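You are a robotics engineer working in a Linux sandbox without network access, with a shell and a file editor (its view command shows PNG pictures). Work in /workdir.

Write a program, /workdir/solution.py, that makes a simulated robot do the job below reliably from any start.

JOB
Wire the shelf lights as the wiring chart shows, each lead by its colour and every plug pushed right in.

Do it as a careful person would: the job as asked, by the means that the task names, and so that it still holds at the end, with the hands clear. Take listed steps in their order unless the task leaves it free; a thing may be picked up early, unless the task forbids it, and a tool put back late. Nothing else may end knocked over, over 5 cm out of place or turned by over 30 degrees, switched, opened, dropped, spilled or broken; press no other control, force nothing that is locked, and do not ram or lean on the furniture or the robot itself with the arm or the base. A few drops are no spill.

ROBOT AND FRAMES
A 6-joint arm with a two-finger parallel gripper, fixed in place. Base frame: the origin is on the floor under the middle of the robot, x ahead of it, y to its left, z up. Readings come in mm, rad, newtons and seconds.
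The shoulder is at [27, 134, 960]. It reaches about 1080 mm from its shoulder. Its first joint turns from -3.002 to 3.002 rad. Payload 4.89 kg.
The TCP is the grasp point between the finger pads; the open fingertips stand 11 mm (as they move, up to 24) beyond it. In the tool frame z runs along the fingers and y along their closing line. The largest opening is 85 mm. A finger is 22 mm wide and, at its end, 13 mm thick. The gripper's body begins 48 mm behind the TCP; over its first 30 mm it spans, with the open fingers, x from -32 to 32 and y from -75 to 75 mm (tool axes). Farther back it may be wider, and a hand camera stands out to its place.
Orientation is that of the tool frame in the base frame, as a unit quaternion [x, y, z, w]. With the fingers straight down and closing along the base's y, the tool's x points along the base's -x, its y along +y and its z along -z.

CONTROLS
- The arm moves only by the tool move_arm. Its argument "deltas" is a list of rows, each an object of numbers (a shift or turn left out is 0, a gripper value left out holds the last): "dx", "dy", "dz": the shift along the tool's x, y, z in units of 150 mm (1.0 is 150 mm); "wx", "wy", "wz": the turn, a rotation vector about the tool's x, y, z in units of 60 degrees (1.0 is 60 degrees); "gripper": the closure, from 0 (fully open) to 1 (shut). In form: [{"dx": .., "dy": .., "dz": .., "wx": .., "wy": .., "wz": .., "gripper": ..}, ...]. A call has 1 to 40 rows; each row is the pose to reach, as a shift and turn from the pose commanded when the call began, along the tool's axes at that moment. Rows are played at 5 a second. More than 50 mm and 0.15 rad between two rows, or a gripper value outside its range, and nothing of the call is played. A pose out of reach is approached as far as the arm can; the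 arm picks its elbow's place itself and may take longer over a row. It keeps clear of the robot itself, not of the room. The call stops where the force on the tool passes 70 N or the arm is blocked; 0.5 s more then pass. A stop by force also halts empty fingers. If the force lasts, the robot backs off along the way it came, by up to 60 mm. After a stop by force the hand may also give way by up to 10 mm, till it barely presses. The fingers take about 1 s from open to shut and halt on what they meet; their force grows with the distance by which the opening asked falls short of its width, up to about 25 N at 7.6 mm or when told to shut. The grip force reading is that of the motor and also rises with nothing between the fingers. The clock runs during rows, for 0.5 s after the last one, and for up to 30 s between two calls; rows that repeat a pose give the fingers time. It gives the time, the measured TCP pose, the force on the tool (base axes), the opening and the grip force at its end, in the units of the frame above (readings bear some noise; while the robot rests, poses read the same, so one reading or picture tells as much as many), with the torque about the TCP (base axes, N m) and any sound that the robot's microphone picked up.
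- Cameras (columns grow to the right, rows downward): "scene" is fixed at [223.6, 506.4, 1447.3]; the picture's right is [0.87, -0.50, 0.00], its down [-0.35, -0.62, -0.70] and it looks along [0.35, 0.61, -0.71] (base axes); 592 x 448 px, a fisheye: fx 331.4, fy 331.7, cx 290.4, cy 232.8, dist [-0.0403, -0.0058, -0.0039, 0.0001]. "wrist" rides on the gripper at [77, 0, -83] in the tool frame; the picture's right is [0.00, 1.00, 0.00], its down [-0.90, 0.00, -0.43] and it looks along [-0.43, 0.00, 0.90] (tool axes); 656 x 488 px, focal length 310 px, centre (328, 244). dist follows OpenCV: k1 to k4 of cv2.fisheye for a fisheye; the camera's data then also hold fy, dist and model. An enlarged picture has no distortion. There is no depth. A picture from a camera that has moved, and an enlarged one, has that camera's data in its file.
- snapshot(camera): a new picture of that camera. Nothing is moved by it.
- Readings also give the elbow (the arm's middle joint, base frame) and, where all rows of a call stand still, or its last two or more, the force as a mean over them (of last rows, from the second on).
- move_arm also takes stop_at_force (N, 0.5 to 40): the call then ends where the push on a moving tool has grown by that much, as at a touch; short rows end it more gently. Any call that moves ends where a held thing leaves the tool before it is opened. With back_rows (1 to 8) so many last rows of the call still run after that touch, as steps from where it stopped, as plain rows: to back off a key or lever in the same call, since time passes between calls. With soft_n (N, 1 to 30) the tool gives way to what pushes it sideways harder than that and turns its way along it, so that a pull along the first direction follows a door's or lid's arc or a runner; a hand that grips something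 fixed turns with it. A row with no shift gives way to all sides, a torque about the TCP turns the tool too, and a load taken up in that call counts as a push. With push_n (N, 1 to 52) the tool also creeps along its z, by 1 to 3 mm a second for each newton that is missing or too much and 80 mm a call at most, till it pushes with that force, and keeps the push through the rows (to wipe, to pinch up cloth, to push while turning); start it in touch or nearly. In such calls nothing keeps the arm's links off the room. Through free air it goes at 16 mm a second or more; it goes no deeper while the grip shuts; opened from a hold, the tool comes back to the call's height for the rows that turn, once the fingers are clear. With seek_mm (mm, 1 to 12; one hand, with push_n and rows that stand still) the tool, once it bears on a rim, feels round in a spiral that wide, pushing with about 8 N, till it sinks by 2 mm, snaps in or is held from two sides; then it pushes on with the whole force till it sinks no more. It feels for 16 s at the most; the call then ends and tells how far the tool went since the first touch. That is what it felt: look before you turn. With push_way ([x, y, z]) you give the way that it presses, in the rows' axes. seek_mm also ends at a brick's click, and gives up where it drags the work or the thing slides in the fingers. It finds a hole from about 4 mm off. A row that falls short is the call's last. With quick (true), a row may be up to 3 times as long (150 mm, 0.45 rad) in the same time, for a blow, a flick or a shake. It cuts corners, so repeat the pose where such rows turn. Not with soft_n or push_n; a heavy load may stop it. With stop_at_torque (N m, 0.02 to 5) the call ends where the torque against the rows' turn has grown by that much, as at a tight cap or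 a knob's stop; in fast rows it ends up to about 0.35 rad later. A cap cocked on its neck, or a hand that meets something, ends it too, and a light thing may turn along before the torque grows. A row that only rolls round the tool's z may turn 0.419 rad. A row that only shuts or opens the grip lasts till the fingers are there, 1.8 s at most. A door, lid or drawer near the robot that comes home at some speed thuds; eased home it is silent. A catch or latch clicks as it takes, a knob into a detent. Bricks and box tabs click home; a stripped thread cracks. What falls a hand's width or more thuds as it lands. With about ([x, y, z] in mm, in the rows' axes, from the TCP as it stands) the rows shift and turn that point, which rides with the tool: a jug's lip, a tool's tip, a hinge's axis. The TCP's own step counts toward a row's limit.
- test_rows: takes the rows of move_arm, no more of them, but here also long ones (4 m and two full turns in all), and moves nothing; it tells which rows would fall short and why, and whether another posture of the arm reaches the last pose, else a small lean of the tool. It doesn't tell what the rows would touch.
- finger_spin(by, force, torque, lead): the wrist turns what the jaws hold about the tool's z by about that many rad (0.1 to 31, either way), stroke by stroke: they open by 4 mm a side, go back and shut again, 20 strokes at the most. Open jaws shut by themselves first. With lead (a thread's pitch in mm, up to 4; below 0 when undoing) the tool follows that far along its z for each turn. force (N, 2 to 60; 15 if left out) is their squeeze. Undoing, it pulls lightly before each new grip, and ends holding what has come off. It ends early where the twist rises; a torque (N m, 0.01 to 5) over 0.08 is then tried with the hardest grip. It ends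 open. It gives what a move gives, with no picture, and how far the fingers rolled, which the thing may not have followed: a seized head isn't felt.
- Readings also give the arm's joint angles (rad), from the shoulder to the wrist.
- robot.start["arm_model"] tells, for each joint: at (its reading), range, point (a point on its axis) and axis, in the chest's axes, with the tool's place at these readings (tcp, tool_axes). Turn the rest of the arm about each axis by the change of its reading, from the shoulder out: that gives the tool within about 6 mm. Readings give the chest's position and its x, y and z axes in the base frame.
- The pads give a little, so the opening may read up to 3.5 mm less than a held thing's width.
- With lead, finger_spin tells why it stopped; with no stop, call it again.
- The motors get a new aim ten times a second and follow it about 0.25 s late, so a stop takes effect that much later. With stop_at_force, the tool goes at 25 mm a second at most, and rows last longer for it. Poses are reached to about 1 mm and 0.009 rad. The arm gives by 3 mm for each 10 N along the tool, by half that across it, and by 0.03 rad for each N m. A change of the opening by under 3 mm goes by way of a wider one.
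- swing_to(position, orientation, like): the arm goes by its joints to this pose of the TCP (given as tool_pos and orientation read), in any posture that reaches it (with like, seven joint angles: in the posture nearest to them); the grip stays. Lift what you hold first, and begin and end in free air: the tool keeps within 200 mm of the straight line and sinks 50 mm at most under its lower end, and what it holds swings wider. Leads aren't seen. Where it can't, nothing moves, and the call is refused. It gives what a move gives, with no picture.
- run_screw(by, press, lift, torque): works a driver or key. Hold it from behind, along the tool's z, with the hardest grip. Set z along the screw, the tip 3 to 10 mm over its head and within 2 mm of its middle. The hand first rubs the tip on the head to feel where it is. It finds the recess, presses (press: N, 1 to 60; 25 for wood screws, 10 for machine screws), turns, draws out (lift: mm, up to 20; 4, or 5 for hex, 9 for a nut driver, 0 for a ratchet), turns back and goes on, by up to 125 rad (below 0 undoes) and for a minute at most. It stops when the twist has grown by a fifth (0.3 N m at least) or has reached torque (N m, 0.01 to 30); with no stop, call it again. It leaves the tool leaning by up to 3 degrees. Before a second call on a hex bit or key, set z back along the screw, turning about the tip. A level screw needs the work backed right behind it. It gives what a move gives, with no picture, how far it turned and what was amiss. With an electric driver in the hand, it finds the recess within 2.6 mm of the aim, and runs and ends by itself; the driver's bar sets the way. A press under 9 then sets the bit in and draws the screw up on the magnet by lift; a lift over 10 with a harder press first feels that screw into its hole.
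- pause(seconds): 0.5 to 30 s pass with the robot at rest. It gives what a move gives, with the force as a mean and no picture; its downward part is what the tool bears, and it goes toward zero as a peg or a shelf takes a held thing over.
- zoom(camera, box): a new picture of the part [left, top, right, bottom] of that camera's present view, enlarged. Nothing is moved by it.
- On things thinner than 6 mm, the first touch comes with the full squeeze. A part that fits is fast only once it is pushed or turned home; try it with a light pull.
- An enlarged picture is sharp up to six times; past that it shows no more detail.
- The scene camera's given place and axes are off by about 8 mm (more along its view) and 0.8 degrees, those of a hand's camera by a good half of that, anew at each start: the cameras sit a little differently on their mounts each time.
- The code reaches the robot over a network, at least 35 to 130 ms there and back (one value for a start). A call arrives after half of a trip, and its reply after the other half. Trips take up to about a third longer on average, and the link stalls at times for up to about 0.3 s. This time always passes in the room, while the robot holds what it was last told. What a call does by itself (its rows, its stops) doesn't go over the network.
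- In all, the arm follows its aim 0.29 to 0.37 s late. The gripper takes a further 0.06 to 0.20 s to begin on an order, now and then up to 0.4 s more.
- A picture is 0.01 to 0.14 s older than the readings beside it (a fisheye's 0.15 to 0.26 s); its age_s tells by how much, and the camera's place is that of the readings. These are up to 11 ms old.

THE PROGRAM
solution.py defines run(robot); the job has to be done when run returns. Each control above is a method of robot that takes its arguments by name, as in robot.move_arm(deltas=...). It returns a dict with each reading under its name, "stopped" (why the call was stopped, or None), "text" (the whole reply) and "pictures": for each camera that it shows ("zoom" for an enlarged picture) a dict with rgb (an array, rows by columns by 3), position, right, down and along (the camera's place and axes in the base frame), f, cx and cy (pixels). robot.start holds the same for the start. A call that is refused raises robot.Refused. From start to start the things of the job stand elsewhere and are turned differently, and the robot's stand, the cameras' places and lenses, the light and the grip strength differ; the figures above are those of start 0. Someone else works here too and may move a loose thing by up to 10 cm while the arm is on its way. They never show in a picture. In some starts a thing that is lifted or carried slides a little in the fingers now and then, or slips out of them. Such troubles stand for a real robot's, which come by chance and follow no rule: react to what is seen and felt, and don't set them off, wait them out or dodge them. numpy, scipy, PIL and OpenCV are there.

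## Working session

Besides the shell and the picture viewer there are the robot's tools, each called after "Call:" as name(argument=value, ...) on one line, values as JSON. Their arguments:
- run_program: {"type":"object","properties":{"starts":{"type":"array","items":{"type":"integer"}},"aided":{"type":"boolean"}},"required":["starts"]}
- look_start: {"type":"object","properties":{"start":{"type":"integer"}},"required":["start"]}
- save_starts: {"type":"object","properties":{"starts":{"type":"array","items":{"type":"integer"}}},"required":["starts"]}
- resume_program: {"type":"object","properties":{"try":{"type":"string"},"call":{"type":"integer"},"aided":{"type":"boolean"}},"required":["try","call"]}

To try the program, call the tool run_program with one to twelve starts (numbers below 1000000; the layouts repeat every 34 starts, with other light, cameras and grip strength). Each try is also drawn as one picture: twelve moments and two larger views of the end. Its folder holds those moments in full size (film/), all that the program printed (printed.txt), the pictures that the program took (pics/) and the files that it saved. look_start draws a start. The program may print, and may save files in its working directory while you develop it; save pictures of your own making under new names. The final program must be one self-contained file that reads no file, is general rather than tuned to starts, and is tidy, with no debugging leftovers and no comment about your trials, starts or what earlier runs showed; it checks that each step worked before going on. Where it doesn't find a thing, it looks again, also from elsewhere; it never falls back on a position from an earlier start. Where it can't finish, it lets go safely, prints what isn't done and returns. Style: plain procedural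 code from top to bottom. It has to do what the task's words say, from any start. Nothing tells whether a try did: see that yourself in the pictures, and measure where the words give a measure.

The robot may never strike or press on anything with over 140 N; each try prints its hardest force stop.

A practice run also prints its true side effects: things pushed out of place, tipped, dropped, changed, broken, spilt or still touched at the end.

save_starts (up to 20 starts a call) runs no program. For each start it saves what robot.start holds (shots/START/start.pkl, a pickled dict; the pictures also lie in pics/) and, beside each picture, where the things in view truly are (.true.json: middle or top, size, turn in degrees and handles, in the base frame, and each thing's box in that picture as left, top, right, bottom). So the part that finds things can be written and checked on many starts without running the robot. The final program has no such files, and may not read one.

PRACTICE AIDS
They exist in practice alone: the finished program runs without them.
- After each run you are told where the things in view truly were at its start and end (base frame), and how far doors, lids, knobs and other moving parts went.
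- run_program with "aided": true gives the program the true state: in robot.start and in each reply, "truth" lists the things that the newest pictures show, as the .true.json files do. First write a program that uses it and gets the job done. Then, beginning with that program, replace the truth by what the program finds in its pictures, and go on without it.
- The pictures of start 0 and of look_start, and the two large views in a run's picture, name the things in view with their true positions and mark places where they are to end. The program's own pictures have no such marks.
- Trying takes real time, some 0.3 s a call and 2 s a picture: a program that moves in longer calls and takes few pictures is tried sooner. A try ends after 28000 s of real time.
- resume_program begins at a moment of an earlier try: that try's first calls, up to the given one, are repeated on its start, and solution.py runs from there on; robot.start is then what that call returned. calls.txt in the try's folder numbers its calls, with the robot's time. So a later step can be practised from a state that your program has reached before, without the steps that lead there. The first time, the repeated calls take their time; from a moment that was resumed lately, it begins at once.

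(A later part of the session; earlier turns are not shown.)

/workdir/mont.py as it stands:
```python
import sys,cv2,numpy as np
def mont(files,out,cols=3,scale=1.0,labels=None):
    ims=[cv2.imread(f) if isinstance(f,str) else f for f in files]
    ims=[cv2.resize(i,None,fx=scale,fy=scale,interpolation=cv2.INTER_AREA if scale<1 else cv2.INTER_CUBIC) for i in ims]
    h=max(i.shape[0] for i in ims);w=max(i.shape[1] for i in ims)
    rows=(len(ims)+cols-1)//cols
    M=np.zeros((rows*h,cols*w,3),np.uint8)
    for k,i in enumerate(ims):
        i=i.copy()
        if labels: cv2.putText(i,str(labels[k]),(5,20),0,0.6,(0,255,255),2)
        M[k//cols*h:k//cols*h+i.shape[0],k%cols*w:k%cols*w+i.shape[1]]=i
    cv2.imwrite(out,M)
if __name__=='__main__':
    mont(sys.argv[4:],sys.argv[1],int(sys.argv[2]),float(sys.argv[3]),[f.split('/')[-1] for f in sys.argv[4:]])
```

Call:
run_program(starts=[613,639,645,623,647,615,617,619,621,625,637,681])

```text
start 613: the program ran to its end; ended at 757 s after 335 calls; force stops 0; side effects: none; picture: runs/026_start613/film.png
truly, at the start (base frame, mm): red lead middle [352.0, 492.0, 746.0]; red plug middle [377.0, 524.0, 748.0], turned -82.0 degrees; red plug middle [447.0, 598.0, 747.0], turned -19.0 degrees; black lead middle [761.0, 530.0, 743.0]; black plug middle [670.0, 609.0, 747.0], turned 16.0 degrees; black plug middle [797.0, 645.0, 747.0], turned 16.0 degrees; blue lead middle [2.0, 522.0, 743.0]; blue plug middle [94.0, 582.0, 747.0], turned -27.0 degrees; yellow lead middle [233.0, 459.0, 744.0]; yellow plug middle [154.0, 527.0, 747.0], turned 32.0 degrees; yellow plug middle [205.0, 533.0, 748.0], turned 53.0 degrees; green lead middle [439.0, 551.0, 743.0]; green plug middle [428.0, 649.0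, 747.0], turned -17.0 degrees; green plug middle [505.0, 625.0, 747.0], turned -17.0 degrees
truly, at the end (base frame, mm): red lead middle [209.0, 596.0, 762.0]; red plug middle [85.0, 683.0, 784.0], turned 0.0 degrees; red plug middle [328.0, 683.0, 784.0], turned 0.0 degrees; black lead middle [253.0, 597.0, 764.0]; black plug middle [153.0, 685.0, 784.0], turned 1.0 degrees; black plug middle [366.0, 685.0, 784.0], turned 0.0 degrees; blue lead middle [323.0, 596.0, 760.0]; blue plug middle [240.0, 682.0, 784.0], turned 0.0 degrees; blue plug middle [404.0, 682.0, 784.0], turned 0.0 degrees; yellow lead middle [471.0, 596.0, 763.0]; yellow plug middle [442.0, 683.0, 784.0], turned 0.0 degrees; yellow plug middle [507.0, 683.0, 784.0], turned 0.0 degrees; green lead middle [636.0, 596.0, 762.0]; green plug middle [603.0, 683.0, 784.0], turned 0.0 degrees; green plug middle [667.0, 683.0, 784.0], turned 0.0 degrees; wiring chart middle [390.0, 947.0, 953.0], turned 0.0 degrees
All five leads are wired as the chart shows, and every plug is right in.
12 [] 2 []

start 639: the program ran to its end; ended at 798 s after 339 calls; force stops 0; side effects: none; picture: runs/026_start639/film.png
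truly, at the start (base frame, mm): red lead middle [428.0, 497.0, 743.0]; red plug middle [340.0, 592.0, 747.0], turned 5.0 degrees; red plug middle [500.0, 605.0, 747.0], turned 5.0 degrees; black lead middle [795.0, 442.0, 743.0]; black plug middle [690.0, 501.0, 747.0], turned 27.0 degrees; black plug middle [808.0, 561.0, 747.0], turned 27.0 degrees; blue lead middle [140.0, 483.0, 743.0]; blue plug middle [57.0, 555.0, 747.0], turned 19.0 degrees; blue plug middle [161.0, 592.0, 747.0], turned 19.0 degrees; yellow lead middle [340.0, 427.0, 744.0]; yellow plug middle [283.0, 508.0, 747.0], turned 12.0 degrees; yellow plug middle [361.0, 525.0, 748.0], turned 12.0 degrees; green lead middle [450.0, 398.0, 741.0]; green plug middle [460.0, 496.0, 748.0], turned -30.0 degrees; green plug middle [529.0, 456.0, 747.0], turned -30.0 degrees; wiring chart middle [425.0, 889.0, 953.0], turned -1.0 degrees
truly, at the end (base frame, mm): red lead middle [256.0, 548.0, 757.0]; red plug middle [135.0, 633.0, 784.0], turned 0.0 degrees; red plug middle [378.0, 633.0, 784.0], turned 0.0 degrees; black lead middle [311.0, 549.0, 762.0]; black plug middle [203.0, 635.0, 784.0], turned 1.0 degrees; black plug middle [416.0, 635.0, 784.0], turned 0.0 degrees; blue lead middle [371.0, 546.0, 761.0]; blue plug middle [290.0, 632.0, 784.0], turned 0.0 degrees; blue plug middle [454.0, 632.0, 784.0], turned 0.0 degrees; yellow lead middle [523.0, 546.0, 763.0]; yellow plug middle [492.0, 633.0, 784.0], turned 0.0 degrees; yellow plug middle [557.0, 633.0, 784.0], turned 0.0 degrees; green lead middle [686.0, 546.0, 764.0]; green plug middle [653.0, 633.0, 784.0], turned 0.0 degrees; green plug middle [717.0, 633.0, 784.0], turned 0.0 degrees; wiring chart middle [425.0, 889.0, 953.0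], turned -1.0 degrees
All five leads are wired as the chart shows, and every plug is right in.
13 [] 3 ['black']

start 645: the program ran to its end; ended at 843 s after 358 calls; force stops 0; side effects: none; picture: runs/026_start645/film.png
truly, at the start (base frame, mm): red lead middle [532.0, 515.0, 743.0]; red plug middle [407.0, 550.0, 747.0], turned 37.0 degrees; red plug middle [536.0, 645.0, 747.0], turned 37.0 degrees; black lead middle [716.0, 490.0, 743.0]; black plug middle [621.0, 564.0, 747.0], turned 19.0 degrees; black plug middle [746.0, 606.0, 747.0], turned 19.0 degrees; blue lead middle [110.0, 517.0, 743.0]; blue plug middle [109.0, 627.0, 747.0], turned -29.0 degrees; blue plug middle [205.0, 573.0, 747.0], turned -29.0 degrees; yellow lead middle [323.0, 477.0, 743.0]; yellow plug middle [260.0, 554.0, 747.0], turned 16.0 degrees; yellow plug middle [337.0, 576.0, 747.0], turned 16.0 degrees; green lead middle [655.0, 561.0, 746.0]; green plug middle [622.0, 650.0, 747.0], turned -1.0 degrees; green plug middle [702.0, 649.0, 747.0], turned -1.0 degrees
truly, at the end (base frame, mm): red lead middle [309.0, 596.0, 761.0]; red plug middle [185.0, 683.0, 784.0], turned 0.0 degrees; red plug middle [428.0, 682.0, 783.0], turned 0.0 degrees; black lead middle [353.0, 600.0, 759.0]; black plug middle [253.0, 685.0, 784.0], turned 0.0 degrees; black plug middle [466.0, 685.0, 784.0], turned 77.0 degrees; blue lead middle [421.0, 595.0, 763.0]; blue plug middle [340.0, 682.0, 784.0], turned 0.0 degrees; blue plug middle [504.0, 682.0, 784.0], turned 0.0 degrees; yellow lead middle [578.0, 596.0, 763.0]; yellow plug middle [542.0, 683.0, 784.0], turned 0.0 degrees; yellow plug middle [607.0, 683.0, 784.0], turned 0.0 degrees; green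 lead middle [728.0, 599.0, 762.0]; green plug middle [703.0, 683.0, 784.0], turned 0.0 degrees; green plug middle [767.0, 683.0, 784.0], turned 0.0 degrees; wiring chart middle [503.0, 940.0, 953.0], turned 1.0 degrees
All five leads are wired as the chart shows, and every plug is right in.
13 [] 2 ['yellow']

start 623: the program ran to its end; ended at 770 s after 323 calls; force stops 0; side effects: none; picture: runs/026_start623/film.png
truly, at the start (base frame, mm): red lead middle [649.0, 250.0, 743.0]; red plug middle [648.0, 380.0, 747.0], turned -38.0 degrees; red plug middle [775.0, 282.0, 747.0], turned -38.0 degrees; black lead middle [878.0, -25.0, 743.0]; black plug middle [898.0, 94.0, 747.0], turned -42.0 degrees; black plug middle [995.0, 5.0, 747.0], turned -42.0 degrees; blue lead middle [384.0, 515.0, 743.0]; blue plug middle [435.0, 613.0, 747.0], turned -58.0 degrees; blue plug middle [494.0, 520.0, 747.0], turned -58.0 degrees; yellow lead middle [489.0, 340.0, 743.0]; yellow plug middle [496.0, 439.0, 747.0], turned -28.0 degrees; yellow plug middle [567.0, 402.0, 747.0], turned -28.0 degrees; green lead middle [752.0, 104.0, 743.0]; green plug middle [765.0, 202.0, 747.0], turned -31.0 degrees; green plug middle [833.0, 160.0, 747.0], turned -31.0 degrees; bottle cap middle [284.0, 692.0, 910.0], turned -150.0 degrees
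truly, at the end (base frame, mm): red lead middle [568.0, 419.0, 758.0]; red plug middle [543.0, 564.0, 784.0], turned -45.0 degrees; red plug middle [715.0, 392.0, 784.0], turned -45.0 degrees; black lead middle [607.0, 379.0, 764.0]; black plug middle [592.0, 518.0, 784.0], turned -45.0 degrees; black plug middle [743.0, 367.0, 784.0], turned -45.0 degrees; blue lead middle [650.0, 335.0, 761.0]; blue plug middle [652.0, 454.0, 784.0], turned -45.0 degrees; blue plug middle [768.0, 338.0, 784.0], turned -45.0 degrees; yellow lead middle [756.0, 228.0, 763.0]; yellow plug middle [795.0, 312.0, 784.0], turned -45.0 degrees; yellow plug middle [841.0, 266.0, 784.0], turned -45.0 degrees; green lead middle [871.0, 113.0, 763.0]; green plug middle [909.0, 198.0, 784.0], turned -45.0 degrees; green plug middle [954.0, 152.0, 784.0], turned -45.0 degrees; wiring chart middle [942.0, 528.0, 953.0], turned -44.0 degrees
All five leads are wired as the chart shows, and every plug is right in.
11 [] 0 []

start 647: the program ran to its end; ended at 768 s after 328 calls; force stops 0; side effects: none; picture: runs/026_start647/film.png
truly, at the start (base frame, mm): red lead middle [352.0, 492.0, 746.0]; red plug middle [377.0, 524.0, 748.0], turned -82.0 degrees; red plug middle [447.0, 598.0, 747.0], turned -19.0 degrees; black lead middle [761.0, 530.0, 743.0]; black plug middle [670.0, 609.0, 747.0], turned 16.0 degrees; blue lead middle [2.0, 522.0, 743.0]; blue plug middle [-3.0, 632.0, 747.0], turned -27.0 degrees; blue plug middle [94.0, 582.0, 747.0], turned -27.0 degrees; yellow lead middle [233.0, 459.0, 744.0]; yellow plug middle [154.0, 527.0, 747.0], turned 32.0 degrees; yellow plug middle [205.0, 533.0, 748.0], turned 53.0 degrees; green lead middle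 [439.0, 551.0, 743.0]; green plug middle [428.0, 649.0, 747.0], turned -17.0 degrees; green plug middle [505.0, 625.0, 747.0], turned -17.0 degrees; bottle cap middle [-188.0, 590.0, 910.0], turned -105.0 degrees; bottle cap middle [-188.0, 685.0, 933.0], turned -20.0 degrees
truly, at the end (base frame, mm): red lead middle [210.0, 595.0, 764.0]; red plug middle [85.0, 683.0, 784.0], turned 0.0 degrees; red plug middle [328.0, 683.0, 784.0], turned 0.0 degrees; black lead middle [257.0, 598.0, 764.0]; black plug middle [153.0, 685.0, 784.0], turned 0.0 degrees; black plug middle [366.0, 685.0, 784.0], turned 0.0 degrees; blue lead middle [323.0, 596.0, 760.0]; blue plug middle [240.0, 682.0, 784.0], turned 0.0 degrees; blue plug middle [404.0, 682.0, 784.0], turned 0.0 degrees; yellow lead middle [471.0, 597.0, 762.0]; yellow plug middle [442.0, 683.0, 784.0], turned 0.0 degrees; yellow plug middle [507.0, 683.0, 784.0], turned 0.0 degrees; green lead middle [636.0, 596.0, 763.0]; green plug middle [603.0, 683.0, 784.0], turned 0.0 degrees; green plug middle [667.0, 683.0, 784.0], turned 0.0 degrees; wiring chart middle [390.0, 947.0, 953.0], turned 0.0 degrees
All five leads are wired as the chart shows, and every plug is right in.
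12 [] 2 []

start 615: the program ran to its end; ended at 690 s after 303 calls; force stops 0; side effects: none; picture: runs/026_start615/film.png
truly, at the start (base frame, mm): red lead middle [373.0, 490.0, 743.0]; red plug middle [256.0, 547.0, 747.0], turned 26.0 degrees; red plug middle [400.0, 617.0, 747.0], turned 26.0 degrees; black lead middle [679.0, 448.0, 742.0]; black plug middle [591.0, 531.0, 747.0], turned 14.0 degrees; black plug middle [720.0, 562.0, 747.0], turned 14.0 degrees; blue lead middle [-78.0, 574.0, 743.0]; blue plug middle [-106.0, 681.0, 747.0], turned -15.0 degrees; blue plug middle [0.0, 651.0, 747.0], turned -15.0 degrees; yellow lead middle [166.0, 482.0, 743.0]; yellow plug middle [101.0, 556.0, 747.0], turned 18.0 degrees; yellow plug middle [177.0, 580.0, 747.0], turned 18.0 degrees; green lead middle [516.0, 554.0, 743.0]; green plug middle [451.0, 628.0, 747.0], turned 18.0 degrees; green plug middle [527.0, 653.0, 747.0], turned 18.0 degrees; wiring chart middle [340.0, 947.0, 953.0], turned 0.0 degrees
truly, at the end (base frame, mm): red lead middle [157.0, 598.0, 758.0]; red plug middle [35.0, 683.0, 784.0], turned 0.0 degrees; red plug middle [278.0, 683.0, 784.0], turned 0.0 degrees; black lead middle [211.0, 597.0, 765.0]; black plug middle [103.0, 685.0, 784.0], turned 0.0 degrees; black plug middle [316.0, 685.0, 784.0], turned 0.0 degrees; blue lead middle [273.0, 596.0, 761.0]; blue plug middle [190.0, 682.0, 784.0], turned 0.0 degrees; blue plug middle [354.0, 682.0, 784.0], turned 0.0 degrees; yellow lead middle [425.0, 596.0, 763.0]; yellow plug middle [392.0, 683.0, 784.0], turned 0.0 degrees; yellow plug middle [457.0, 683.0, 784.0], turned 0.0 degrees; green lead middle [586.0, 596.0, 762.0]; green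 plug middle [553.0, 683.0, 784.0], turned 0.0 degrees; green plug middle [617.0, 683.0, 784.0], turned 0.0 degrees; wiring chart middle [340.0, 947.0, 953.0], turned 0.0 degrees
All five leads are wired as the chart shows, and every plug is right in.
10 [] 0 []

start 617: the program ran to its end; ended at 714 s after 306 calls; force stops 0; side effects: none; picture: runs/026_start617/film.png
truly, at the start (base frame, mm): red lead middle [290.0, 465.0, 743.0]; red plug middle [285.0, 593.0, 747.0], turned -35.0 degrees; red plug middle [416.0, 502.0, 747.0], turned -36.0 degrees; black lead middle [711.0, 438.0, 743.0]; black plug middle [654.0, 544.0, 747.0], turned -5.0 degrees; black plug middle [785.0, 533.0, 747.0], turned -5.0 degrees; blue lead middle [13.0, 428.0, 743.0]; blue plug middle [87.0, 510.0, 747.0], turned -12.0 degrees; yellow lead middle [318.0, 392.0, 743.0]; yellow plug middle [260.0, 472.0, 748.0], turned 12.0 degrees; yellow plug middle [336.0, 490.0, 748.0], turned 13.0 degrees; green lead middle [427.0, 489.0, 743.0]; green plug middle [410.0, 586.0, 747.0], turned -14.0 degrees; green plug middle [488.0, 567.0, 747.0], turned -14.0 degrees; bottle cap middle [-188.0, 540.0, 910.0], turned -105.0 degrees; bottle cap middle [-188.0, 635.0, 933.0], turned -20.0 degrees
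truly, at the end (base frame, mm): red lead middle [205.0, 548.0, 758.0]; red plug middle [85.0, 633.0, 784.0], turned 0.0 degrees; red plug middle [328.0, 633.0, 784.0], turned 0.0 degrees; black lead middle [260.0, 549.0, 760.0]; black plug middle [153.0, 635.0, 784.0], turned 0.0 degrees; black plug middle [366.0, 635.0, 784.0], turned 0.0 degrees; blue lead middle [323.0, 546.0, 761.0]; blue plug middle [240.0, 632.0, 784.0], turned 0.0 degrees; blue plug middle [404.0, 632.0, 784.0], turned 0.0 degrees; yellow lead middle [475.0, 546.0, 763.0]; yellow plug middle [442.0, 633.0, 784.0], turned 0.0 degrees; yellow plug middle [507.0, 633.0, 784.0], turned 0.0 degrees; green lead middle [634.0, 546.0, 762.0]; green plug middle [603.0, 633.0, 784.0], turned 0.0 degrees; green plug middle [667.0, 633.0, 784.0], turned 0.0 degrees; wiring chart middle [393.0, 890.0, 953.0], turned 1.0 degrees
All five leads are wired as the chart shows, and every plug is right in.
10 [] 0 []

start 619: the program ran to its end; ended at 689 s after 306 calls; force stops 0; side effects: none; picture: runs/026_start619/film.png
truly, at the start (base frame, mm): red lead middle [329.0, 553.0, 744.0]; red plug middle [397.0, 666.0, 747.0], turned 4.0 degrees; black lead middle [621.0, 529.0, 743.0]; black plug middle [601.0, 647.0, 747.0], turned -24.0 degrees; blue lead middle [-56.0, 584.0, 743.0]; yellow lead middle [115.0, 531.0, 743.0]; green lead middle [408.0, 561.0, 743.0]; green plug middle [357.0, 646.0, 747.0], turned 7.0 degrees; green plug middle [437.0, 656.0, 747.0], turned 7.0 degrees
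truly, at the end (base frame, mm): red lead middle [155.0, 648.0, 759.0]; red plug middle [35.0, 733.0, 784.0], turned 0.0 degrees; red plug middle [278.0, 733.0, 784.0], turned 0.0 degrees; black lead middle [211.0, 649.0, 760.0]; black plug middle [103.0, 735.0, 784.0], turned 0.0 degrees; black plug middle [316.0, 735.0, 784.0], turned 0.0 degrees; blue lead middle [273.0, 646.0, 761.0]; blue plug middle [190.0, 732.0, 784.0], turned 0.0 degrees; blue plug middle [354.0, 732.0, 784.0], turned 0.0 degrees; yellow lead middle [426.0, 646.0, 763.0]; yellow plug middle [392.0, 733.0, 784.0], turned 0.0 degrees; yellow plug middle [457.0, 733.0, 784.0], turned 0.0 degrees; green lead middle [584.0, 646.0, 763.0]; green plug middle [553.0, 732.0, 785.0], turned 0.0 degrees; green plug middle [617.0, 733.0, 784.0], turned 0.0 degrees; wiring chart middle [340.0, 997.0, 953.0], turned 0.0 degrees
All five leads are wired as the chart shows, and every plug is right in.
10 [] 0 []

start 621: the program ran to its end; ended at 700 s after 306 calls; force stops 0; side effects: none; picture: runs/026_start621/film.png
truly, at the start (base frame, mm): red lead middle [376.0, 627.0, 743.0]; red plug middle [292.0, 726.0, 747.0], turned 2.0 degrees; red plug middle [452.0, 732.0, 747.0], turned 2.0 degrees; black lead middle [625.0, 552.0, 744.0]; black plug middle [541.0, 640.0, 748.0], turned 11.0 degrees; black plug middle [672.0, 663.0, 747.0], turned 10.0 degrees; blue lead middle [-1.0, 605.0, 743.0]; blue plug middle [-36.0, 710.0, 747.0], turned -11.0 degrees; blue plug middle [72.0, 688.0, 747.0], turned -11.0 degrees; yellow lead middle [215.0, 589.0, 743.0]; yellow plug middle [156.0, 668.0, 747.0], turned 13.0 degrees; yellow plug middle [234.0, 686.0, 747.0],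 turned 13.0 degrees; green lead middle [557.0, 601.0, 743.0]; green plug middle [503.0, 684.0, 747.0], turned 9.0 degrees; green plug middle [582.0, 697.0, 747.0], turned 9.0 degrees
truly, at the end (base frame, mm): red lead middle [206.0, 698.0, 758.0]; red plug middle [85.0, 783.0, 784.0], turned 0.0 degrees; red plug middle [328.0, 783.0, 784.0], turned 0.0 degrees; black lead middle [261.0, 697.0, 765.0]; black plug middle [153.0, 785.0, 784.0], turned 0.0 degrees; black plug middle [366.0, 785.0, 784.0], turned 0.0 degrees; blue lead middle [323.0, 696.0, 760.0]; blue plug middle [240.0, 782.0, 784.0], turned 0.0 degrees; blue plug middle [404.0, 782.0, 784.0], turned 0.0 degrees; yellow lead middle [475.0, 696.0, 762.0]; yellow plug middle [442.0, 783.0, 784.0], turned 0.0 degrees; yellow plug middle [507.0, 783.0, 784.0], turned 0.0 degrees; green lead middle [639.0, 696.0, 761.0]; green plug middle [603.0, 783.0, 784.0], turned 0.0 degrees; green plug middle [667.0, 783.0, 784.0], turned 0.0 degrees; wiring chart middle [397.0, 1035.0, 953.0], turned 0.0 degrees
All five leads are wired as the chart shows, and every plug is right in.
10 [] 0 []

start 625: the program ran to its end; ended at 724 s after 308 calls; force stops 0; side effects: none; picture: runs/026_start625/film.png
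truly, at the start (base frame, mm): red lead middle [658.0, 263.0, 743.0]; red plug middle [668.0, 392.0, 747.0], turned -43.0 degrees; red plug middle [787.0, 284.0, 747.0], turned -42.0 degrees; black lead middle [850.0, 7.0, 743.0]; black plug middle [903.0, 115.0, 747.0], turned -59.0 degrees; black plug middle [971.0, 1.0, 747.0], turned -59.0 degrees; blue lead middle [378.0, 387.0, 741.0]; blue plug middle [389.0, 496.0, 747.0], turned -36.0 degrees; blue plug middle [478.0, 431.0, 747.0], turned -36.0 degrees; yellow lead middle [547.0, 223.0, 741.0]; yellow plug middle [529.0, 320.0, 747.0], turned -13.0 degrees; yellow plug middle [607.0, 302.0, 747.0], turned -13.0 degrees; green lead middle [630.0, 168.0, 743.0]; green plug middle [685.0, 251.0, 748.0], turned -57.0 degrees; green plug middle [728.0, 184.0, 747.0], turned -57.0 degrees; bottle cap middle [284.0, 692.0, 910.0], turned -150.0 degrees
truly, at the end (base frame, mm): red lead middle [568.0, 419.0, 757.0]; red plug middle [543.0, 564.0, 784.0], turned -45.0 degrees; red plug middle [715.0, 392.0, 784.0], turned -45.0 degrees; black lead middle [607.0, 380.0, 763.0]; black plug middle [592.0, 518.0, 784.0], turned -45.0 degrees; black plug middle [743.0, 367.0, 784.0], turned -45.0 degrees; blue lead middle [648.0, 337.0, 761.0]; blue plug middle [652.0, 455.0, 784.0], turned -45.0 degrees; blue plug middle [768.0, 338.0, 784.0], turned -45.0 degrees; yellow lead middle [756.0, 228.0, 763.0]; yellow plug middle [795.0, 312.0, 784.0], turned -45.0 degrees; yellow plug middle [841.0, 266.0, 784.0], turned -45.0 degrees; green lead middle [871.0, 114.0, 763.0]; green plug middle [909.0, 198.0, 784.0], turned -45.0 degrees; green plug middle [954.0, 153.0, 784.0], turned -45.0 degrees; wiring chart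 middle [937.0, 534.0, 953.0], turned -45.0 degrees
All five leads are wired as the chart shows, and every plug is right in.
10 [] 0 []

start 637: the program ran to its end; ended at 753 s after 324 calls; force stops 0; side effects: none; picture: runs/026_start637/film.png
truly, at the start (base frame, mm): red lead middle [380.0, 532.0, 744.0]; red plug middle [306.0, 638.0, 747.0], turned -3.0 degrees; red plug middle [459.0, 628.0, 748.0], turned 5.0 degrees; black lead middle [672.0, 401.0, 721.0]; black plug middle [605.0, 497.0, 749.0], turned 1.0 degrees; black plug middle [737.0, 498.0, 749.0], turned 0.0 degrees; blue lead middle [-20.0, 562.0, 743.0]; blue plug middle [53.0, 645.0, 747.0], turned -11.0 degrees; yellow lead middle [230.0, 493.0, 743.0]; yellow plug middle [149.0, 550.0, 747.0], turned 31.0 degrees; yellow plug middle [217.0, 592.0, 747.0], turned 31.0 degrees; green lead middle [509.0, 553.0, 745.0]; green plug middle [527.0, 649.0, 747.0], turned -35.0 degrees; green plug middle [594.0, 606.0, 747.0], turned -34.0 degrees
truly, at the end (base frame, mm): red lead middle [207.0, 598.0, 758.0]; red plug middle [85.0, 683.0, 784.0], turned 0.0 degrees; red plug middle [328.0, 683.0, 784.0], turned 0.0 degrees; black lead middle [261.0, 597.0, 765.0]; black plug middle [153.0, 685.0, 784.0], turned 0.0 degrees; black plug middle [366.0, 685.0, 784.0], turned 0.0 degrees; blue lead middle [323.0, 596.0, 761.0]; blue plug middle [240.0, 682.0, 784.0], turned 0.0 degrees; blue plug middle [404.0, 682.0, 784.0], turned 0.0 degrees; yellow lead middle [475.0, 596.0, 763.0]; yellow plug middle [442.0, 683.0, 784.0], turned 0.0 degrees; yellow plug middle [507.0, 683.0, 784.0], turned 0.0 degrees; green lead middle [637.0, 597.0, 762.0]; green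 plug middle [603.0, 683.0, 784.0], turned 0.0 degrees; green plug middle [667.0, 683.0, 784.0], turned 0.0 degrees; wiring chart middle [390.0, 947.0, 953.0], turned 0.0 degrees
All five leads are wired as the chart shows, and every plug is right in.
11 [] 1 []

start 681: the program ran to its end; ended at 1130 s after 603 calls; force stops 0; side effects: sl black lead a on the floor; sl black lead b on the floor; picture: runs/026_start681/film.png
truly, at the start (base frame, mm): red lead middle [352.0, 492.0, 746.0]; red plug middle [377.0, 524.0, 748.0], turned -82.0 degrees; red plug middle [446.0, 598.0, 747.0], turned -19.0 degrees; black lead middle [761.0, 530.0, 743.0]; black plug middle [670.0, 609.0, 747.0], turned 16.0 degrees; black plug middle [797.0, 645.0, 747.0], turned 16.0 degrees; blue lead middle [1.0, 522.0, 743.0]; blue plug middle [-3.0, 632.0, 747.0], turned -27.0 degrees; blue plug middle [94.0, 582.0, 747.0], turned -27.0 degrees; yellow lead middle [233.0, 459.0, 744.0]; yellow plug middle [154.0, 527.0, 747.0], turned 32.0 degrees; yellow plug middle [204.0, 533.0, 748.0], turned 53.0 degrees; green lead middle [439.0, 551.0, 743.0]; green plug middle [428.0, 649.0, 747.0], turned -17.0 degrees
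truly, at the end (base frame, mm): red lead middle [207.0, 595.0, 763.0]; red plug middle [85.0, 683.0, 784.0], turned 0.0 degrees; red plug middle [328.0, 683.0, 784.0], turned 0.0 degrees; black lead middle [278.0, 437.0, 3.0]; blue lead middle [323.0, 597.0, 760.0]; blue plug middle [240.0, 682.0, 784.0], turned 0.0 degrees; blue plug middle [404.0, 682.0, 784.0], turned 0.0 degrees; yellow lead middle [471.0, 596.0, 761.0]; yellow plug middle [442.0, 683.0, 784.0], turned 0.0 degrees; yellow plug middle [507.0, 683.0, 783.0], turned 0.0 degrees; green lead middle [636.0, 596.0, 763.0]; green plug middle [603.0, 683.0, 784.0], turned 0.0 degrees; green plug middle [667.0, 683.0, 784.0], turned 0.0 degrees; wiring chart middle [390.0, 947.0, 953.0], turned 0.0 degrees
Not sure: the red plug may not be right in sign IN.
Not sure: the red plug may not be right in driver SIGN.
Not done: the black lead is not in sensor OUT.
Not done: the black lead is not in driver SENSOR.
Not sure: the blue plug may not be right in price display DATA.
Not sure: the blue plug may not be right in driver PRICE.
Not sure: the yellow plug may not be right in driver LIGHTS.
Not sure: the yellow plug may not be right in bar A IN.
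Not sure: the green plug may not be right in bar A OUT.
Not sure: the green plug may not be right in bar B IN.
35 [] 5 ['black', 'black', 'black']
```

```bash
cd /workdir && grep -vE "^  (push|held|seated|hold|loose (green|yellow|blue|red))" runs/026_start681/log.txt | sed -e 's/  */ /g' | cut -c1-190 | head -130; cat mm.py; ls runs/026_start681 | head -80 | tr '\n' ' '
```

```text
guess -45 0.87 [ 90.08 678.81 0. ] 0.50
match 6.60 11 [-64.96 27.71 -4. ] -0.90
calibrated 52 0.10 [ 85.32 697.39 739.91] -0.01 [-0.49 -0.61 -6.74 -0. 0. 0. ]
table -250.00 834.00
 on top {('red', 'green'), ('yellow', 'red'), ('red', 'yellow')}
 loose black [([584.0, -91.0], 20, 0.79), ([713.0, -53.0], 10, 0.77)]
SURVEY 1 fits so far 0
ORDER blue ['red', 'black', 'green', 'yellow'] 14.01 46.80
FIRST blue [ 9.36 -115.95 8.3 ]
 near 1 c=[ 9.69 -115.4 8.07] hd=-27.5 pitch=1.4 roll=0.6 seen=1.00 err=-1.00 sc=-1.00 cov 0.00
 over 2 c=[ 9.71 -115.53 8.63] hd=-27.5 pitch=-0.8 roll=0.8 seen=1.00 err=-1.00 sc=-1.00 grip [-27.46 24.17]
 shut 18.30 [ 0. -0.2 0.1] clearance 1.00 None
 hoist (np.float64(95.0), np.float64(-100.0)) driver PRICE bent -1 -1 [130, 1]
 carried True None [ 9.55 -105.59 374.44] [ 0.6 -0.1 0.2] 18.30
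 carried True None [240.64 -51.65 148.64] [-0.6 -0.7 -0.8] 18.30
 on top {('blue', 'red'), ('red', 'green'), ('yellow', 'red'), ('red', 'yellow')}
 loose black [([584.0, -91.0], 20, 0.79), ([713.0, -52.0], 10, 0.75)]
SURVEY 2 fits so far 3
SECOND blue [ 94.39 -113.42 8.3 ] price display DATA 125.00
 near 4 c=[ 92.99 -112.8 8.15] hd=62.5 pitch=2.3 roll=0.1 seen=1.00 err=-1.00 sc=-1.00 cov 0.00
 over 5 c=[ 93.13 -112.83 8.83] hd=62.5 pitch=-1.5 roll=0.3 seen=1.00 err=-1.00 sc=-1.00 grip [62.47 23.54]
 shut 18.00 [ 0. -0.7 0.3] clearance 1.00 None
 carried True None [ 124.21 -108.33 65.1 ] [-0.3 0.1 0.3] 18.00
 on top {('blue', 'red'), ('red', 'green'), ('yellow', 'red'), ('red', 'yellow')}
 loose black [([584.0, -91.0], 20, 0.78), ([713.0, -52.0], 10, 0.77)]
SURVEY 3 fits so far 6
ORDER red ['black', 'green', 'yellow'] 16.04 169.20
FIRST red [ 361.5 -100.31 8.3 ]
 near 7 c=[ 361.68 -100.01 7.97] hd=-19.2 pitch=1.9 roll=-0.1 seen=1.00 err=-1.00 sc=-1.00 cov 0.00
 over 8 c=[ 361.65 -100.03 8.27] hd=-19.2 pitch=-0.8 roll=-0.0 seen=1.00 err=-1.00 sc=-1.00 grip [-19.22 24.24]
 shut 14.80 [-0.5 0.1 0.2] clearance 1.00 None
 hoist (np.float64(5.0), np.float64(-145.0)) driver SIGN bent -1 -1 [85, 0]
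 carried True None [360.98 -53.26 425.36] [-0.3 1.1 -0.8] 14.80
 carried True None [168.69 -95.89 151.06] [-0.1 -0.6 -0.6] 14.80
 on top {('red', 'blue'), ('yellow', 'blue'), ('red', 'yellow')}
 loose black [([584.0, -90.0], 20, 0.81), ([713.0, -52.0], 10, 0.77)]
SURVEY 4 fits so far 9
SECOND red [ 20.56 -137.6 8.3 ] sign IN 262.30
 near 10 c=[ 19.46 -136.71 8.12] hd=43.8 pitch=1.7 roll=0.0 seen=1.00 err=-1.00 sc=-1.00 cov 0.00
 over 11 c=[ 19.54 -136.77 8.69] hd=43.8 pitch=-1.4 roll=0.1 seen=1.00 err=-1.00 sc=-1.00 grip [43.84 23.63]
 shut 14.60 [-0.2 -0.3 -0.3] clearance 1.00 None
 carried True None [ 10.14 -120.33 66.32] [0.4 0.1 0. ] 15.30
 on top {('red', 'blue'), ('yellow', 'blue'), ('red', 'yellow')}
 loose black [([584.0, -91.0], 20, 0.79), ([713.0, -52.0], 10, 0.75)]
SURVEY 5 fits so far 12
ORDER green ['yellow', 'black'] 7.04 307.00
FIRST green [420.51 -72.64 8.3 ]
 near 13 c=[419.96 -72.04 8.01] hd=-17.4 pitch=1.8 roll=-0.1 seen=1.00 err=-1.00 sc=-1.00 cov 0.00
 over 14 c=[420.01 -72.15 8.53] hd=-17.5 pitch=-0.1 roll=0.5 seen=0.99 err=-1.00 sc=-1.00 grip [-17.49 24.88]
 shut 14.80 [ 0.1 1.2 -0.7] clearance 1.00 None
 hoist (np.float64(455.0), np.float64(-185.0)) bar B IN bent -1 -1 [81, 0]
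 carried True None [ 420.38 -103.92 345.37] [0.5 0. 0.1] 14.80
 carried True None [ 588.06 -133.22 150.45] [-0.4 -0.4 -0.6] 14.80
 on top {('red', 'blue'), ('yellow', 'blue'), ('green', 'black'), ('red', 'yellow')}
 loose black [([584.0, -91.0], 20, 0.8), ([713.0, -52.0], 10, 0.78)]
SURVEY 6 fits so far 15
SECOND green [ 468.46 -188.97 8.3 ] bar A OUT 377.60
 near 16 c=[ 468.21 -189.47 8.1 ] hd=82.0 pitch=1.9 roll=-0.4 seen=1.00 err=-1.00 sc=-1.00 cov 0.00
 over 17 c=[ 468.51 -189.2 8.8 ] hd=81.8 pitch=-1.8 roll=0.3 seen=0.87 err=-1.00 sc=-1.00 grip [81.83 23.24]
 shut 15.00 [ 0.8 -0.9 0.4] clearance 1.00 None
 carried True None [ 493.93 -147.75 66.74] [ 0. -0.3 0.2] 14.90
 on top {('red', 'blue'), ('yellow', 'blue'), ('green', 'black'), ('red', 'yellow')}
 loose black [([713.0, -52.0], 10, 0.74)]
SURVEY 7 fits so far 18
ORDER yellow ['black'] 4.09 423.60
FIRST yellow [ 141.31 -165.32 8.3 ]
 near 19 c=[ 140.12 -164.71 8.32] hd=72.1 pitch=0.7 roll=-0.1 seen=1.00 err=-1.00 sc=-1.00 cov 0.00
 over 20 c=[ 140.08 -164.75 8.27] hd=72.1 pitch=-0.5 roll=-0.3 seen=1.00 err=-1.00 sc=-1.00 grip [72.1 24.54]
 shut 15.30 [ 0.2 -0.4 0. ] clearance 1.00 None
 hoist (np.float64(485.0), np.float64(-185.0)) driver LIGHTS bent 1 1 [1, 80]
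 carried True None [ 140.08 -105.99 345.73] [ 0.9 0.1 -1. ] 15.30
 carried True None [ 352.09 -136.04 150.43] [-0.8 -0.6 0.5] 14.90
 on top {('red', 'blue'), ('green', 'black')}
 loose black [([715.0, -54.0], 10, 0.75)]
SURVEY 8 fits so far 21
SECOND yellow [ 493.97 -177.03 8.3 ] bar A IN 509.90
 near 22 c=[ 494.68 -176.99 8.26] hd=-75.9 pitch=0.1 roll=0.1 seen=1.00 err=-1.00 sc=-1.00 cov 0.00
 over 23 c=[ 494.57 -177.11 8.81] hd=-75.9 pitch=0.0 roll=0.6 seen=1.00 err=-1.00 sc=-1.00 grip [-75.91 25.01]
 shut 15.00 [-0.9 0.4 0.4] clearance 1.00 None
 carried True None [ 458.52 -140.24 66.23] [-0.9 -0.7 0.6] 15.00
 on top {('red', 'blue'), ('green', 'black')}
 loose black [([713.0, -52.0], 10, 0.76)]
SURVEY 9 fits so far 24
ORDER black [] 0.01 556.10
FIRST black [713.21 -51.62 8.3 ]
 near 28 c=[712.57 -54.22 8.13] hd=14.8 pitch=-2.6 roll=2.0 seen=0.81 err=-1.00 sc=-1.00 cov 0.00
 MISS
 on top {('red', 'blue'), ('green', 'black')}
 loose black [([713.0, -54.0], 10, 0.75)]
SURVEY 10 fits so far 28
ORDER black [] 5.11 571.90
FIRST black [712.94 -53.59 8.3 ]
 near 32 c=[712.48 -54.12 8.1 ] hd=14.8 pitch=-2.5 roll=1.9 seen=0.84 err=-1.00 sc=-1.00 cov 0.00
 MISS
 on top {('red', 'blue'), ('green', 'black')}
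 loose black [([713.0, -52.0], 10, 0.75)]
SURVEY 11 fits so far 32
PINCH black [ 732.26 -118.95 8.3 ] (np.float64(15.842120688184442), np.float64(30.0))
 shut 1.40 [-0.5 -0.1 1.8] clearance 1.00 None
 on top {('red', 'blue'), ('green', 'black')}
 loose black [([714.0, -54.0], 20, 0.71)]
SURVEY 12 fits so far 32
PINCH black [ 738.47 -134.91 8.3 ] (np.float64(14.30295327630404), np.float64(30.0))
 shut 0.90 [0.3 0.6 0.6] clearance 1.00 None
 on top {('red', 'blue'), ('green', 'black')}
 loose black [([713.0, -53.0], 10, 0.7)]
SURVEY 13 fits so far 32
PINCH black [ 741.11 -147.23 8.3 ] (np.float64(10.98081828009331), np.float64(20.0))
 shut 2.30 [0.5 0. 0.5] clearance 1.00 None
 straight 520.00 -170.00
 carried True None [ 621.03 -125.19 394.51] [-0.5 -0.6 -0.1] 1.90
 carried True None [ 253.7 -168.75 21.02] [-0.3 -0.4 1.4] 2.60
 on top {('red', 'blue')}
 loose black []
SURVEY 14 fits so far 32
 on top {('red', 'blue')}
 loose black []
SURVEY 15 fits so far 32
PINCH black None None
ORDER black [] 51.00 704.90
FIRST black None
 on top {('red', 'blue')}
 loose black []
SURVEY 16 fits so far 32
 on top {('red', 'blue')}
 loose black []
SURVEY 17 fits so far 32
PINCH black None None
ORDER black [] 51.00 724.30
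FIRST black None
import sys,glob
from mont import mont
# usage: mm.py run a b [cols scale]
r=sys.argv[1]; a=int(sys.argv[2]); b=int(sys.argv[3])
cols=int(sys.argv[4]) if len(sys.argv)>4 else 3; sc=float(sys.argv[5]) if len(sys.argv)>5 else 0.7
fs=[f for f in sorted(glob.glob(f'runs/{r}/map*.jpg')) if a<=int(f[-6:-4])<=b]
mont(fs,'v/a.jpg',cols,sc,[f[-6:-4] for f in fs])
calls.txt film film.png fit001.jpg fit002.jpg fit003.jpg fit004.jpg fit005.jpg fit006.jpg fit007.jpg fit008.jpg fit009.jpg fit010.jpg fit011.jpg fit012.jpg fit013.jpg fit014.jpg fit015.jpg fit016.jpg fit017.jpg fit018.jpg fit019.jpg fit020.jpg fit021.jpg fit022.jpg fit023.jpg fit024.jpg fit025.jpg fit026.jpg fit027.jpg fit028.jpg fit029.jpg fit030.jpg fit031.jpg fit032.jpg log.txt map01.jpg map02.jpg map03.jpg map04.jpg map05.jpg map06.jpg map07.jpg map08.jpg map09.jpg map10.jpg map11.jpg map12.jpg map13.jpg map14.jpg map15.jpg map16.jpg map17.jpg map18.jpg map19.jpg map20.jpg map21.jpg map22.jpg map23.jpg map24.jpg map25.jpg map26.jpg map27.jpg map28.jpg map29.jpg map30.jpg map31.jpg map32.jpg map33.jpg map34.jpg map35.jpg map36.jpg map37.jpg map38.jpg map39.jpg map40.jpg map41.jpg map42.jpg map43.jpg map44.jpg 
```

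```bash
cd /workdir && python -c "
from mont import mont
r='026_start681'
fs=[f'runs/{r}/map{k:02d}.jpg' for k in (5,9,13,14)]
mont(fs,'v/a.jpg',2,0.9,[f[-6:-4] for f in fs])
"; grep -n "" runs/026_start681/calls.txt | sed -n 255,310p | cut -c1-170; ls runs/026_start681/film
```

```text
255:255 602.5 s zoom
256:256 605.1 s move_arm
257:257 605.2 s zoom
258:258 607.7 s move_arm
259:259 607.9 s zoom
260:260 614.6 s move_arm
261:261 615.8 s move_arm
262:262 617.4 s move_arm
263:263 619.1 s move_arm
264:264 620.6 s move_arm
265:265 621.6 s move_arm
266:266 624.1 s move_arm
267:267 624.2 s zoom
268:268 626.7 s move_arm
269:269 626.8 s zoom
270:270 629.4 s move_arm
271:271 629.4 s zoom
272:272 636.1 s move_arm
273:273 637.3 s move_arm
274:274 638.9 s move_arm
275:275 640.1 s move_arm
276:276 657.3 s move_arm
277:277 667.6 s move_arm
278:278 682.5 s move_arm
279:279 684.1 s move_arm
280:280 685.0 s move_arm
281:281 689.1 s move_arm
282:282 689.2 s zoom
283:283 691.8 s move_arm
284:284 691.9 s zoom
285:285 694.4 s move_arm
286:286 694.5 s zoom
287:287 697.9 s move_arm
288:288 697.9 s zoom
289:289 700.1 s move_arm
290:290 700.1 s zoom
291:291 702.7 s move_arm
292:292 702.8 s zoom
293:293 704.9 s move_arm
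294:294 705.0 s zoom
295:295 708.4 s move_arm
296:296 708.4 s zoom
297:297 711.0 s move_arm
298:298 711.0 s zoom
299:299 713.6 s move_arm
300:300 713.7 s zoom
301:301 717.2 s move_arm
302:302 717.3 s zoom
303:303 719.5 s move_arm
304:304 719.5 s zoom
305:305 722.1 s move_arm
306:306 722.2 s zoom
307:307 724.3 s move_arm
308:308 724.4 s zoom
309:309 728.1 s move_arm
310:310 728.2 s zoom
00_0s.png
01_33s.png
02_95s.png
03_122s.png
04_176s.png
05_247s.png
06_356s.png
07_454s.png
08_629s.png
09_785s.png
10_1025s.png
11_1130s.png
```

View /workdir/v/a.jpg

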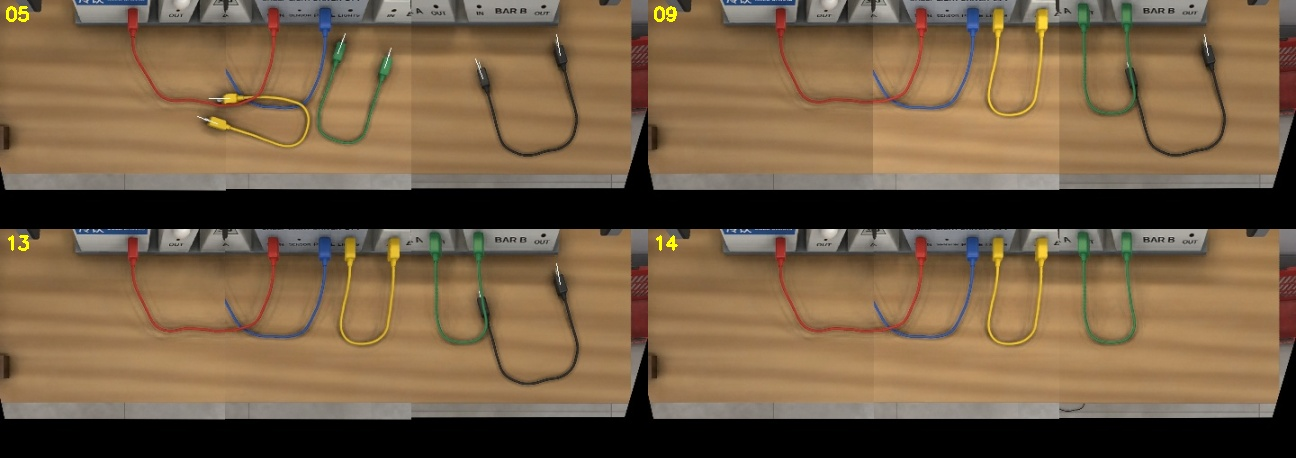

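View /workdir/runs/026_start681/film.png

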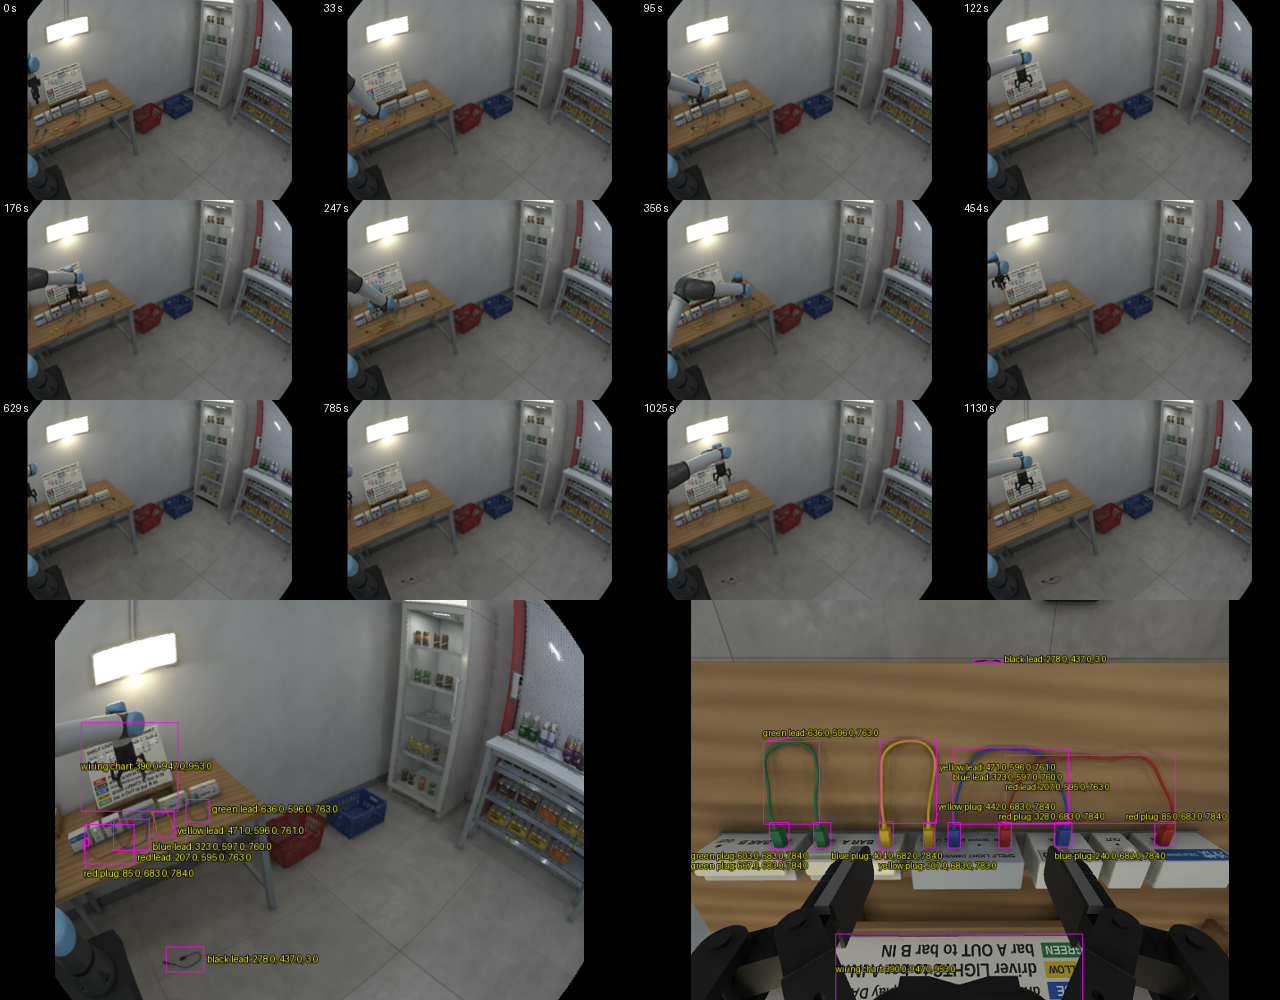

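```bash
cd /workdir && for d in runs/02[0-6]_* runs/01[7-8]_*; do f=$d/log.txt; [ -f $f ] || continue; if grep -q "^PINCH .* \[" $f; then n=${d##*start}; echo "== $d layout $((n%34))"; grep -E "^PINCH .* \[|straight|MISS" -A1 $f | grep -E "^PINCH .* \[|straight|shut|MISS" | sed -e 's/np.float64//g; s/  */ /g' | cut -c1-80 | head -12; fi; done; ls -d runs/02[0-6]_* runs/01[7-8]_* | wc -l
```

```text
== runs/020_start103 layout 1
 MISS
PINCH red [ 420.22 -209.94 8.3 ] ((49.34558449759341), (0.0))
 shut 2.40 [-0.6 -0.7 0. ] clearance 1.00 None
 straight 545.00 -195.00
== runs/022_start163 layout 27
 MISS
 MISS
PINCH black [ 580.02 -196.48 8.3 ] ((24.130735861582806), (0.0))
 shut 2.70 [-0.1 0.4 0.7] clearance 1.00 None
 straight 520.00 -195.00
== runs/022_start169 layout 33
PINCH yellow [ 107.92 -203.8 8.3 ] ((-3.7131326780488645), (0.0))
 shut 3.10 [ 1.1 -0.2 -0.7] clearance 1.00 None
 straight 470.00 -195.00
PINCH red [ 263.73 -203.1 8.3 ] ((39.10083777896806), (0.0))
 shut 3.60 [0.1 0. 0. ] clearance 1.00 None
 straight 545.00 -195.00
== runs/022_start205 layout 1
 MISS
 MISS
PINCH yellow [ 125.27 -218.67 8.3 ] ((-2.005827089310521), (0.0))
 shut 3.40 [-1.7 0.6 -0.4] clearance 1.00 None
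 straight 450.00 -170.00
== runs/024_start239 layout 1
PINCH yellow [ 123.73 -211.72 8.3 ] ((-2.099132546880063), (0.0))
 shut 3.20 [ 0.3 1.1 -1. ] clearance 1.00 None
 straight 450.00 -170.00
== runs/025_start239 layout 1
 MISS
 MISS
 MISS
PINCH black [ 732.31 -118.33 8.3 ] ((15.779571041845239), (30.0))
 shut 2.80 [-0.4 -0.3 -0.1] clearance 1.00 None
 straight 520.00 -195.00
== runs/025_start443 layout 1
 MISS
 MISS
PINCH black [ 732.74 -120.87 8.3 ] ((16.127755514868138), (30.0))
 shut 2.20 [-0.5 -0.7 -0.3] clearance 1.00 None
 straight 520.00 -195.00
== runs/025_start477 layout 1
 MISS
 MISS
PINCH black [ 732.37 -119.41 8.3 ] ((16.20893637273887), (30.0))
 shut 1.40 [ 0.3 -0. 1.1] clearance 1.00 None
PINCH black [ 729.85 -191.59 8.3 ] ((-36.86996059170716), (0.0))
 shut 0.90 [-0.6 -0.7 1.1] clearance 1.00 None
PINCH black [ 741.07 -170.43 8.3 ] ((-16.27446980791529), (10.0))
 shut 1.70 [1. 0.8 1.1] clearance 1.00 None
 straight 520.00 -195.00
== runs/025_start511 layout 1
 MISS
 MISS
PINCH black [ 732.33 -119.43 8.3 ] ((15.777365302568072), (30.0))
 shut 0.20 [0.4 0.2 1.1] clearance 1.00 None
PINCH black [ 736.7 -133.07 8.3 ] ((15.295290220031598), (30.0))
 shut 2.20 [-0.2 -0.1 0.7] clearance 1.00 None
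 straight 520.00 -195.00
== runs/026_start639 layout 27
 MISS
 MISS
PINCH black [ 582.17 -198.94 8.3 ] ((24.36759960063129), (0.0))
 shut 3.10 [-0.5 -0.5 -0.2] clearance 1.00 None
 straight 520.00 -170.00
== runs/026_start645 layout 33
PINCH yellow [ 110.61 -199.09 8.3 ] ((-7.6426096727682395), (0.0))
 shut 2.70 [0.3 1.1 0.7] clearance 1.00 None
 straight 470.00 -170.00
== runs/026_start681 layout 1
 MISS
 MISS
PINCH black [ 732.26 -118.95 8.3 ] ((15.842120688184442), (30.0))
 shut 1.40 [-0.5 -0.1 1.8] clearance 1.00 None
PINCH black [ 738.47 -134.91 8.3 ] ((14.30295327630404), (30.0))
 shut 0.90 [0.3 0.6 0.6] clearance 1.00 None
PINCH black [ 741.11 -147.23 8.3 ] ((10.98081828009331), (20.0))
 shut 2.30 [0.5 0. 0.5] clearance 1.00 None
 straight 520.00 -170.00
== runs/017_start26 layout 26
PINCH blue [-101.73 -158.09 8.3 ] ((5.413205070498246), (0.0))
 shut 3.30 [-0.3 -0.4 0.5] clearance 1.00 None
 straight 505.00 -195.00
== runs/018_start61 layout 27
 MISS
 MISS
PINCH black [ 589.12 -199.35 8.3 ] ((21.09758206795905), (0.0))
 shut 3.40 [-0.4 0.5 0.7] clearance 1.00 None
 straight 520.00 -195.00
== runs/018_start67 layout 33
PINCH yellow [ 102.27 -207.83 8.3 ] ((1.991868928992163), (0.0))
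 shut 3.30 [ 0.1 0.4 -0.6] clearance 1.00 None
 straight 470.00 -195.00
 MISS
== runs/018_start79 layout 11
PINCH red [ 244.24 -214.94 8.3 ] ((22.684028269149987), (0.0))
 shut 3.20 [0.28 0.28 0.8 ] clearance 1.00 None
 straight 545.00 -195.00
71
```

```bash
cd /workdir && cat off.py | head -60; cat lay.py | head -60; ls shots | tr '\n' ' '
```

```text
import glob,sys,json
from mont import mont
src=''.join(open(f).read() for f in ['src/p1_head.py','src/dbg.py']+sorted(glob.glob('src/p[2-9]*.py')))
_n=__name__; __name__='offline'; exec(compile(src,'sol','exec')); __name__=_n
def fake(origin,yaw,mount,start=0):
    class Rb: pass
    Rb.start=pickle.load(open(f'/workdir/shots/{start%34}/start.pkl','rb'))
    s=begin(Rb); s.mount=np.array(mount); set_frame(s,origin,yaw); s.table_edge=-250; s.table_end=800
    return s
def loadpic(f):
    d=json.load(open(f[:-4]+'.json')); d={k:(np.array(v) if isinstance(v,list) else v) for k,v in d.items()}
    d['rgb']=cv2.imread(f)[...,::-1].copy(); return d
import off,json,pickle,numpy as np,cv2
from off import *
from types import SimpleNamespace
def fish(view,points):
    q=(np.asarray(points,float)-view.place)@view.axes
    r=np.hypot(q[...,0],q[...,1])+1e-9; th=np.arctan2(r,q[...,2]); k=view.picture['dist']
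    td=th*(1+k[0]*th**2+k[1]*th**4+k[2]*th**6+k[3]*th**8)
    return view.centre+view.f*q[...,:2]*(td/r)[...,None]
off.project=fish; off.clear_of_fingers=lambda v: np.ones(v.rgb.shape[:2],np.float32)
out={}
for k in range(34):
    s=fake((0,0,740),0,np.zeros(6),k)
    pic=s.robot.start['pictures']['scene']
    view=view_of(s,pic)
    b=[off.guess_rail(s,view,h) for h in (-20,)][0]
    yaw=0 if b[2]>-22 else -45
    ax=turn(UP*np.radians(yaw))
    th={}
    for f in ('scene','wrist'):
        d=json.load(open(f'shots/{k}/pics/000_{f}.true.json'))
        for t in d['things']: th[(t['name'],tuple(t['centre']))]=t
    o=b[1]+turn(UP*np.radians(b[2]))[:,0]*300-ax[:,0]*300
    P={}
    for (n,c),t in th.items():
        if n.endswith('plug'):
            q=ax.T@(np.array(c)-o); P.setdefault(n.split()[0],[]).append((round(q[0]),round(q[1]),round(t['yaw']-yaw)))
    out[k]=dict(origin=o,yaw=yaw,plugs=P,shoulder=s.shoulder)
    print(k,'%.2f'%b[0],o[:2].round(),yaw,' | '.join(c[:3]+' '+' '.join('%d,%d'%p[:2] for p in sorted(P.get(c,[])))+(' %d'%P[c][0][2] if c in P else '') for c in ('blue','yellow','red','green','black')))
pickle.dump(out,open('lay.pkl','wb'))
0 1 10 11 12 13 14 15 16 17 18 19 2 20 21 22 23 24 25 26 27 28 29 3 30 31 32 33 4 5 6 7 8 9 
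```

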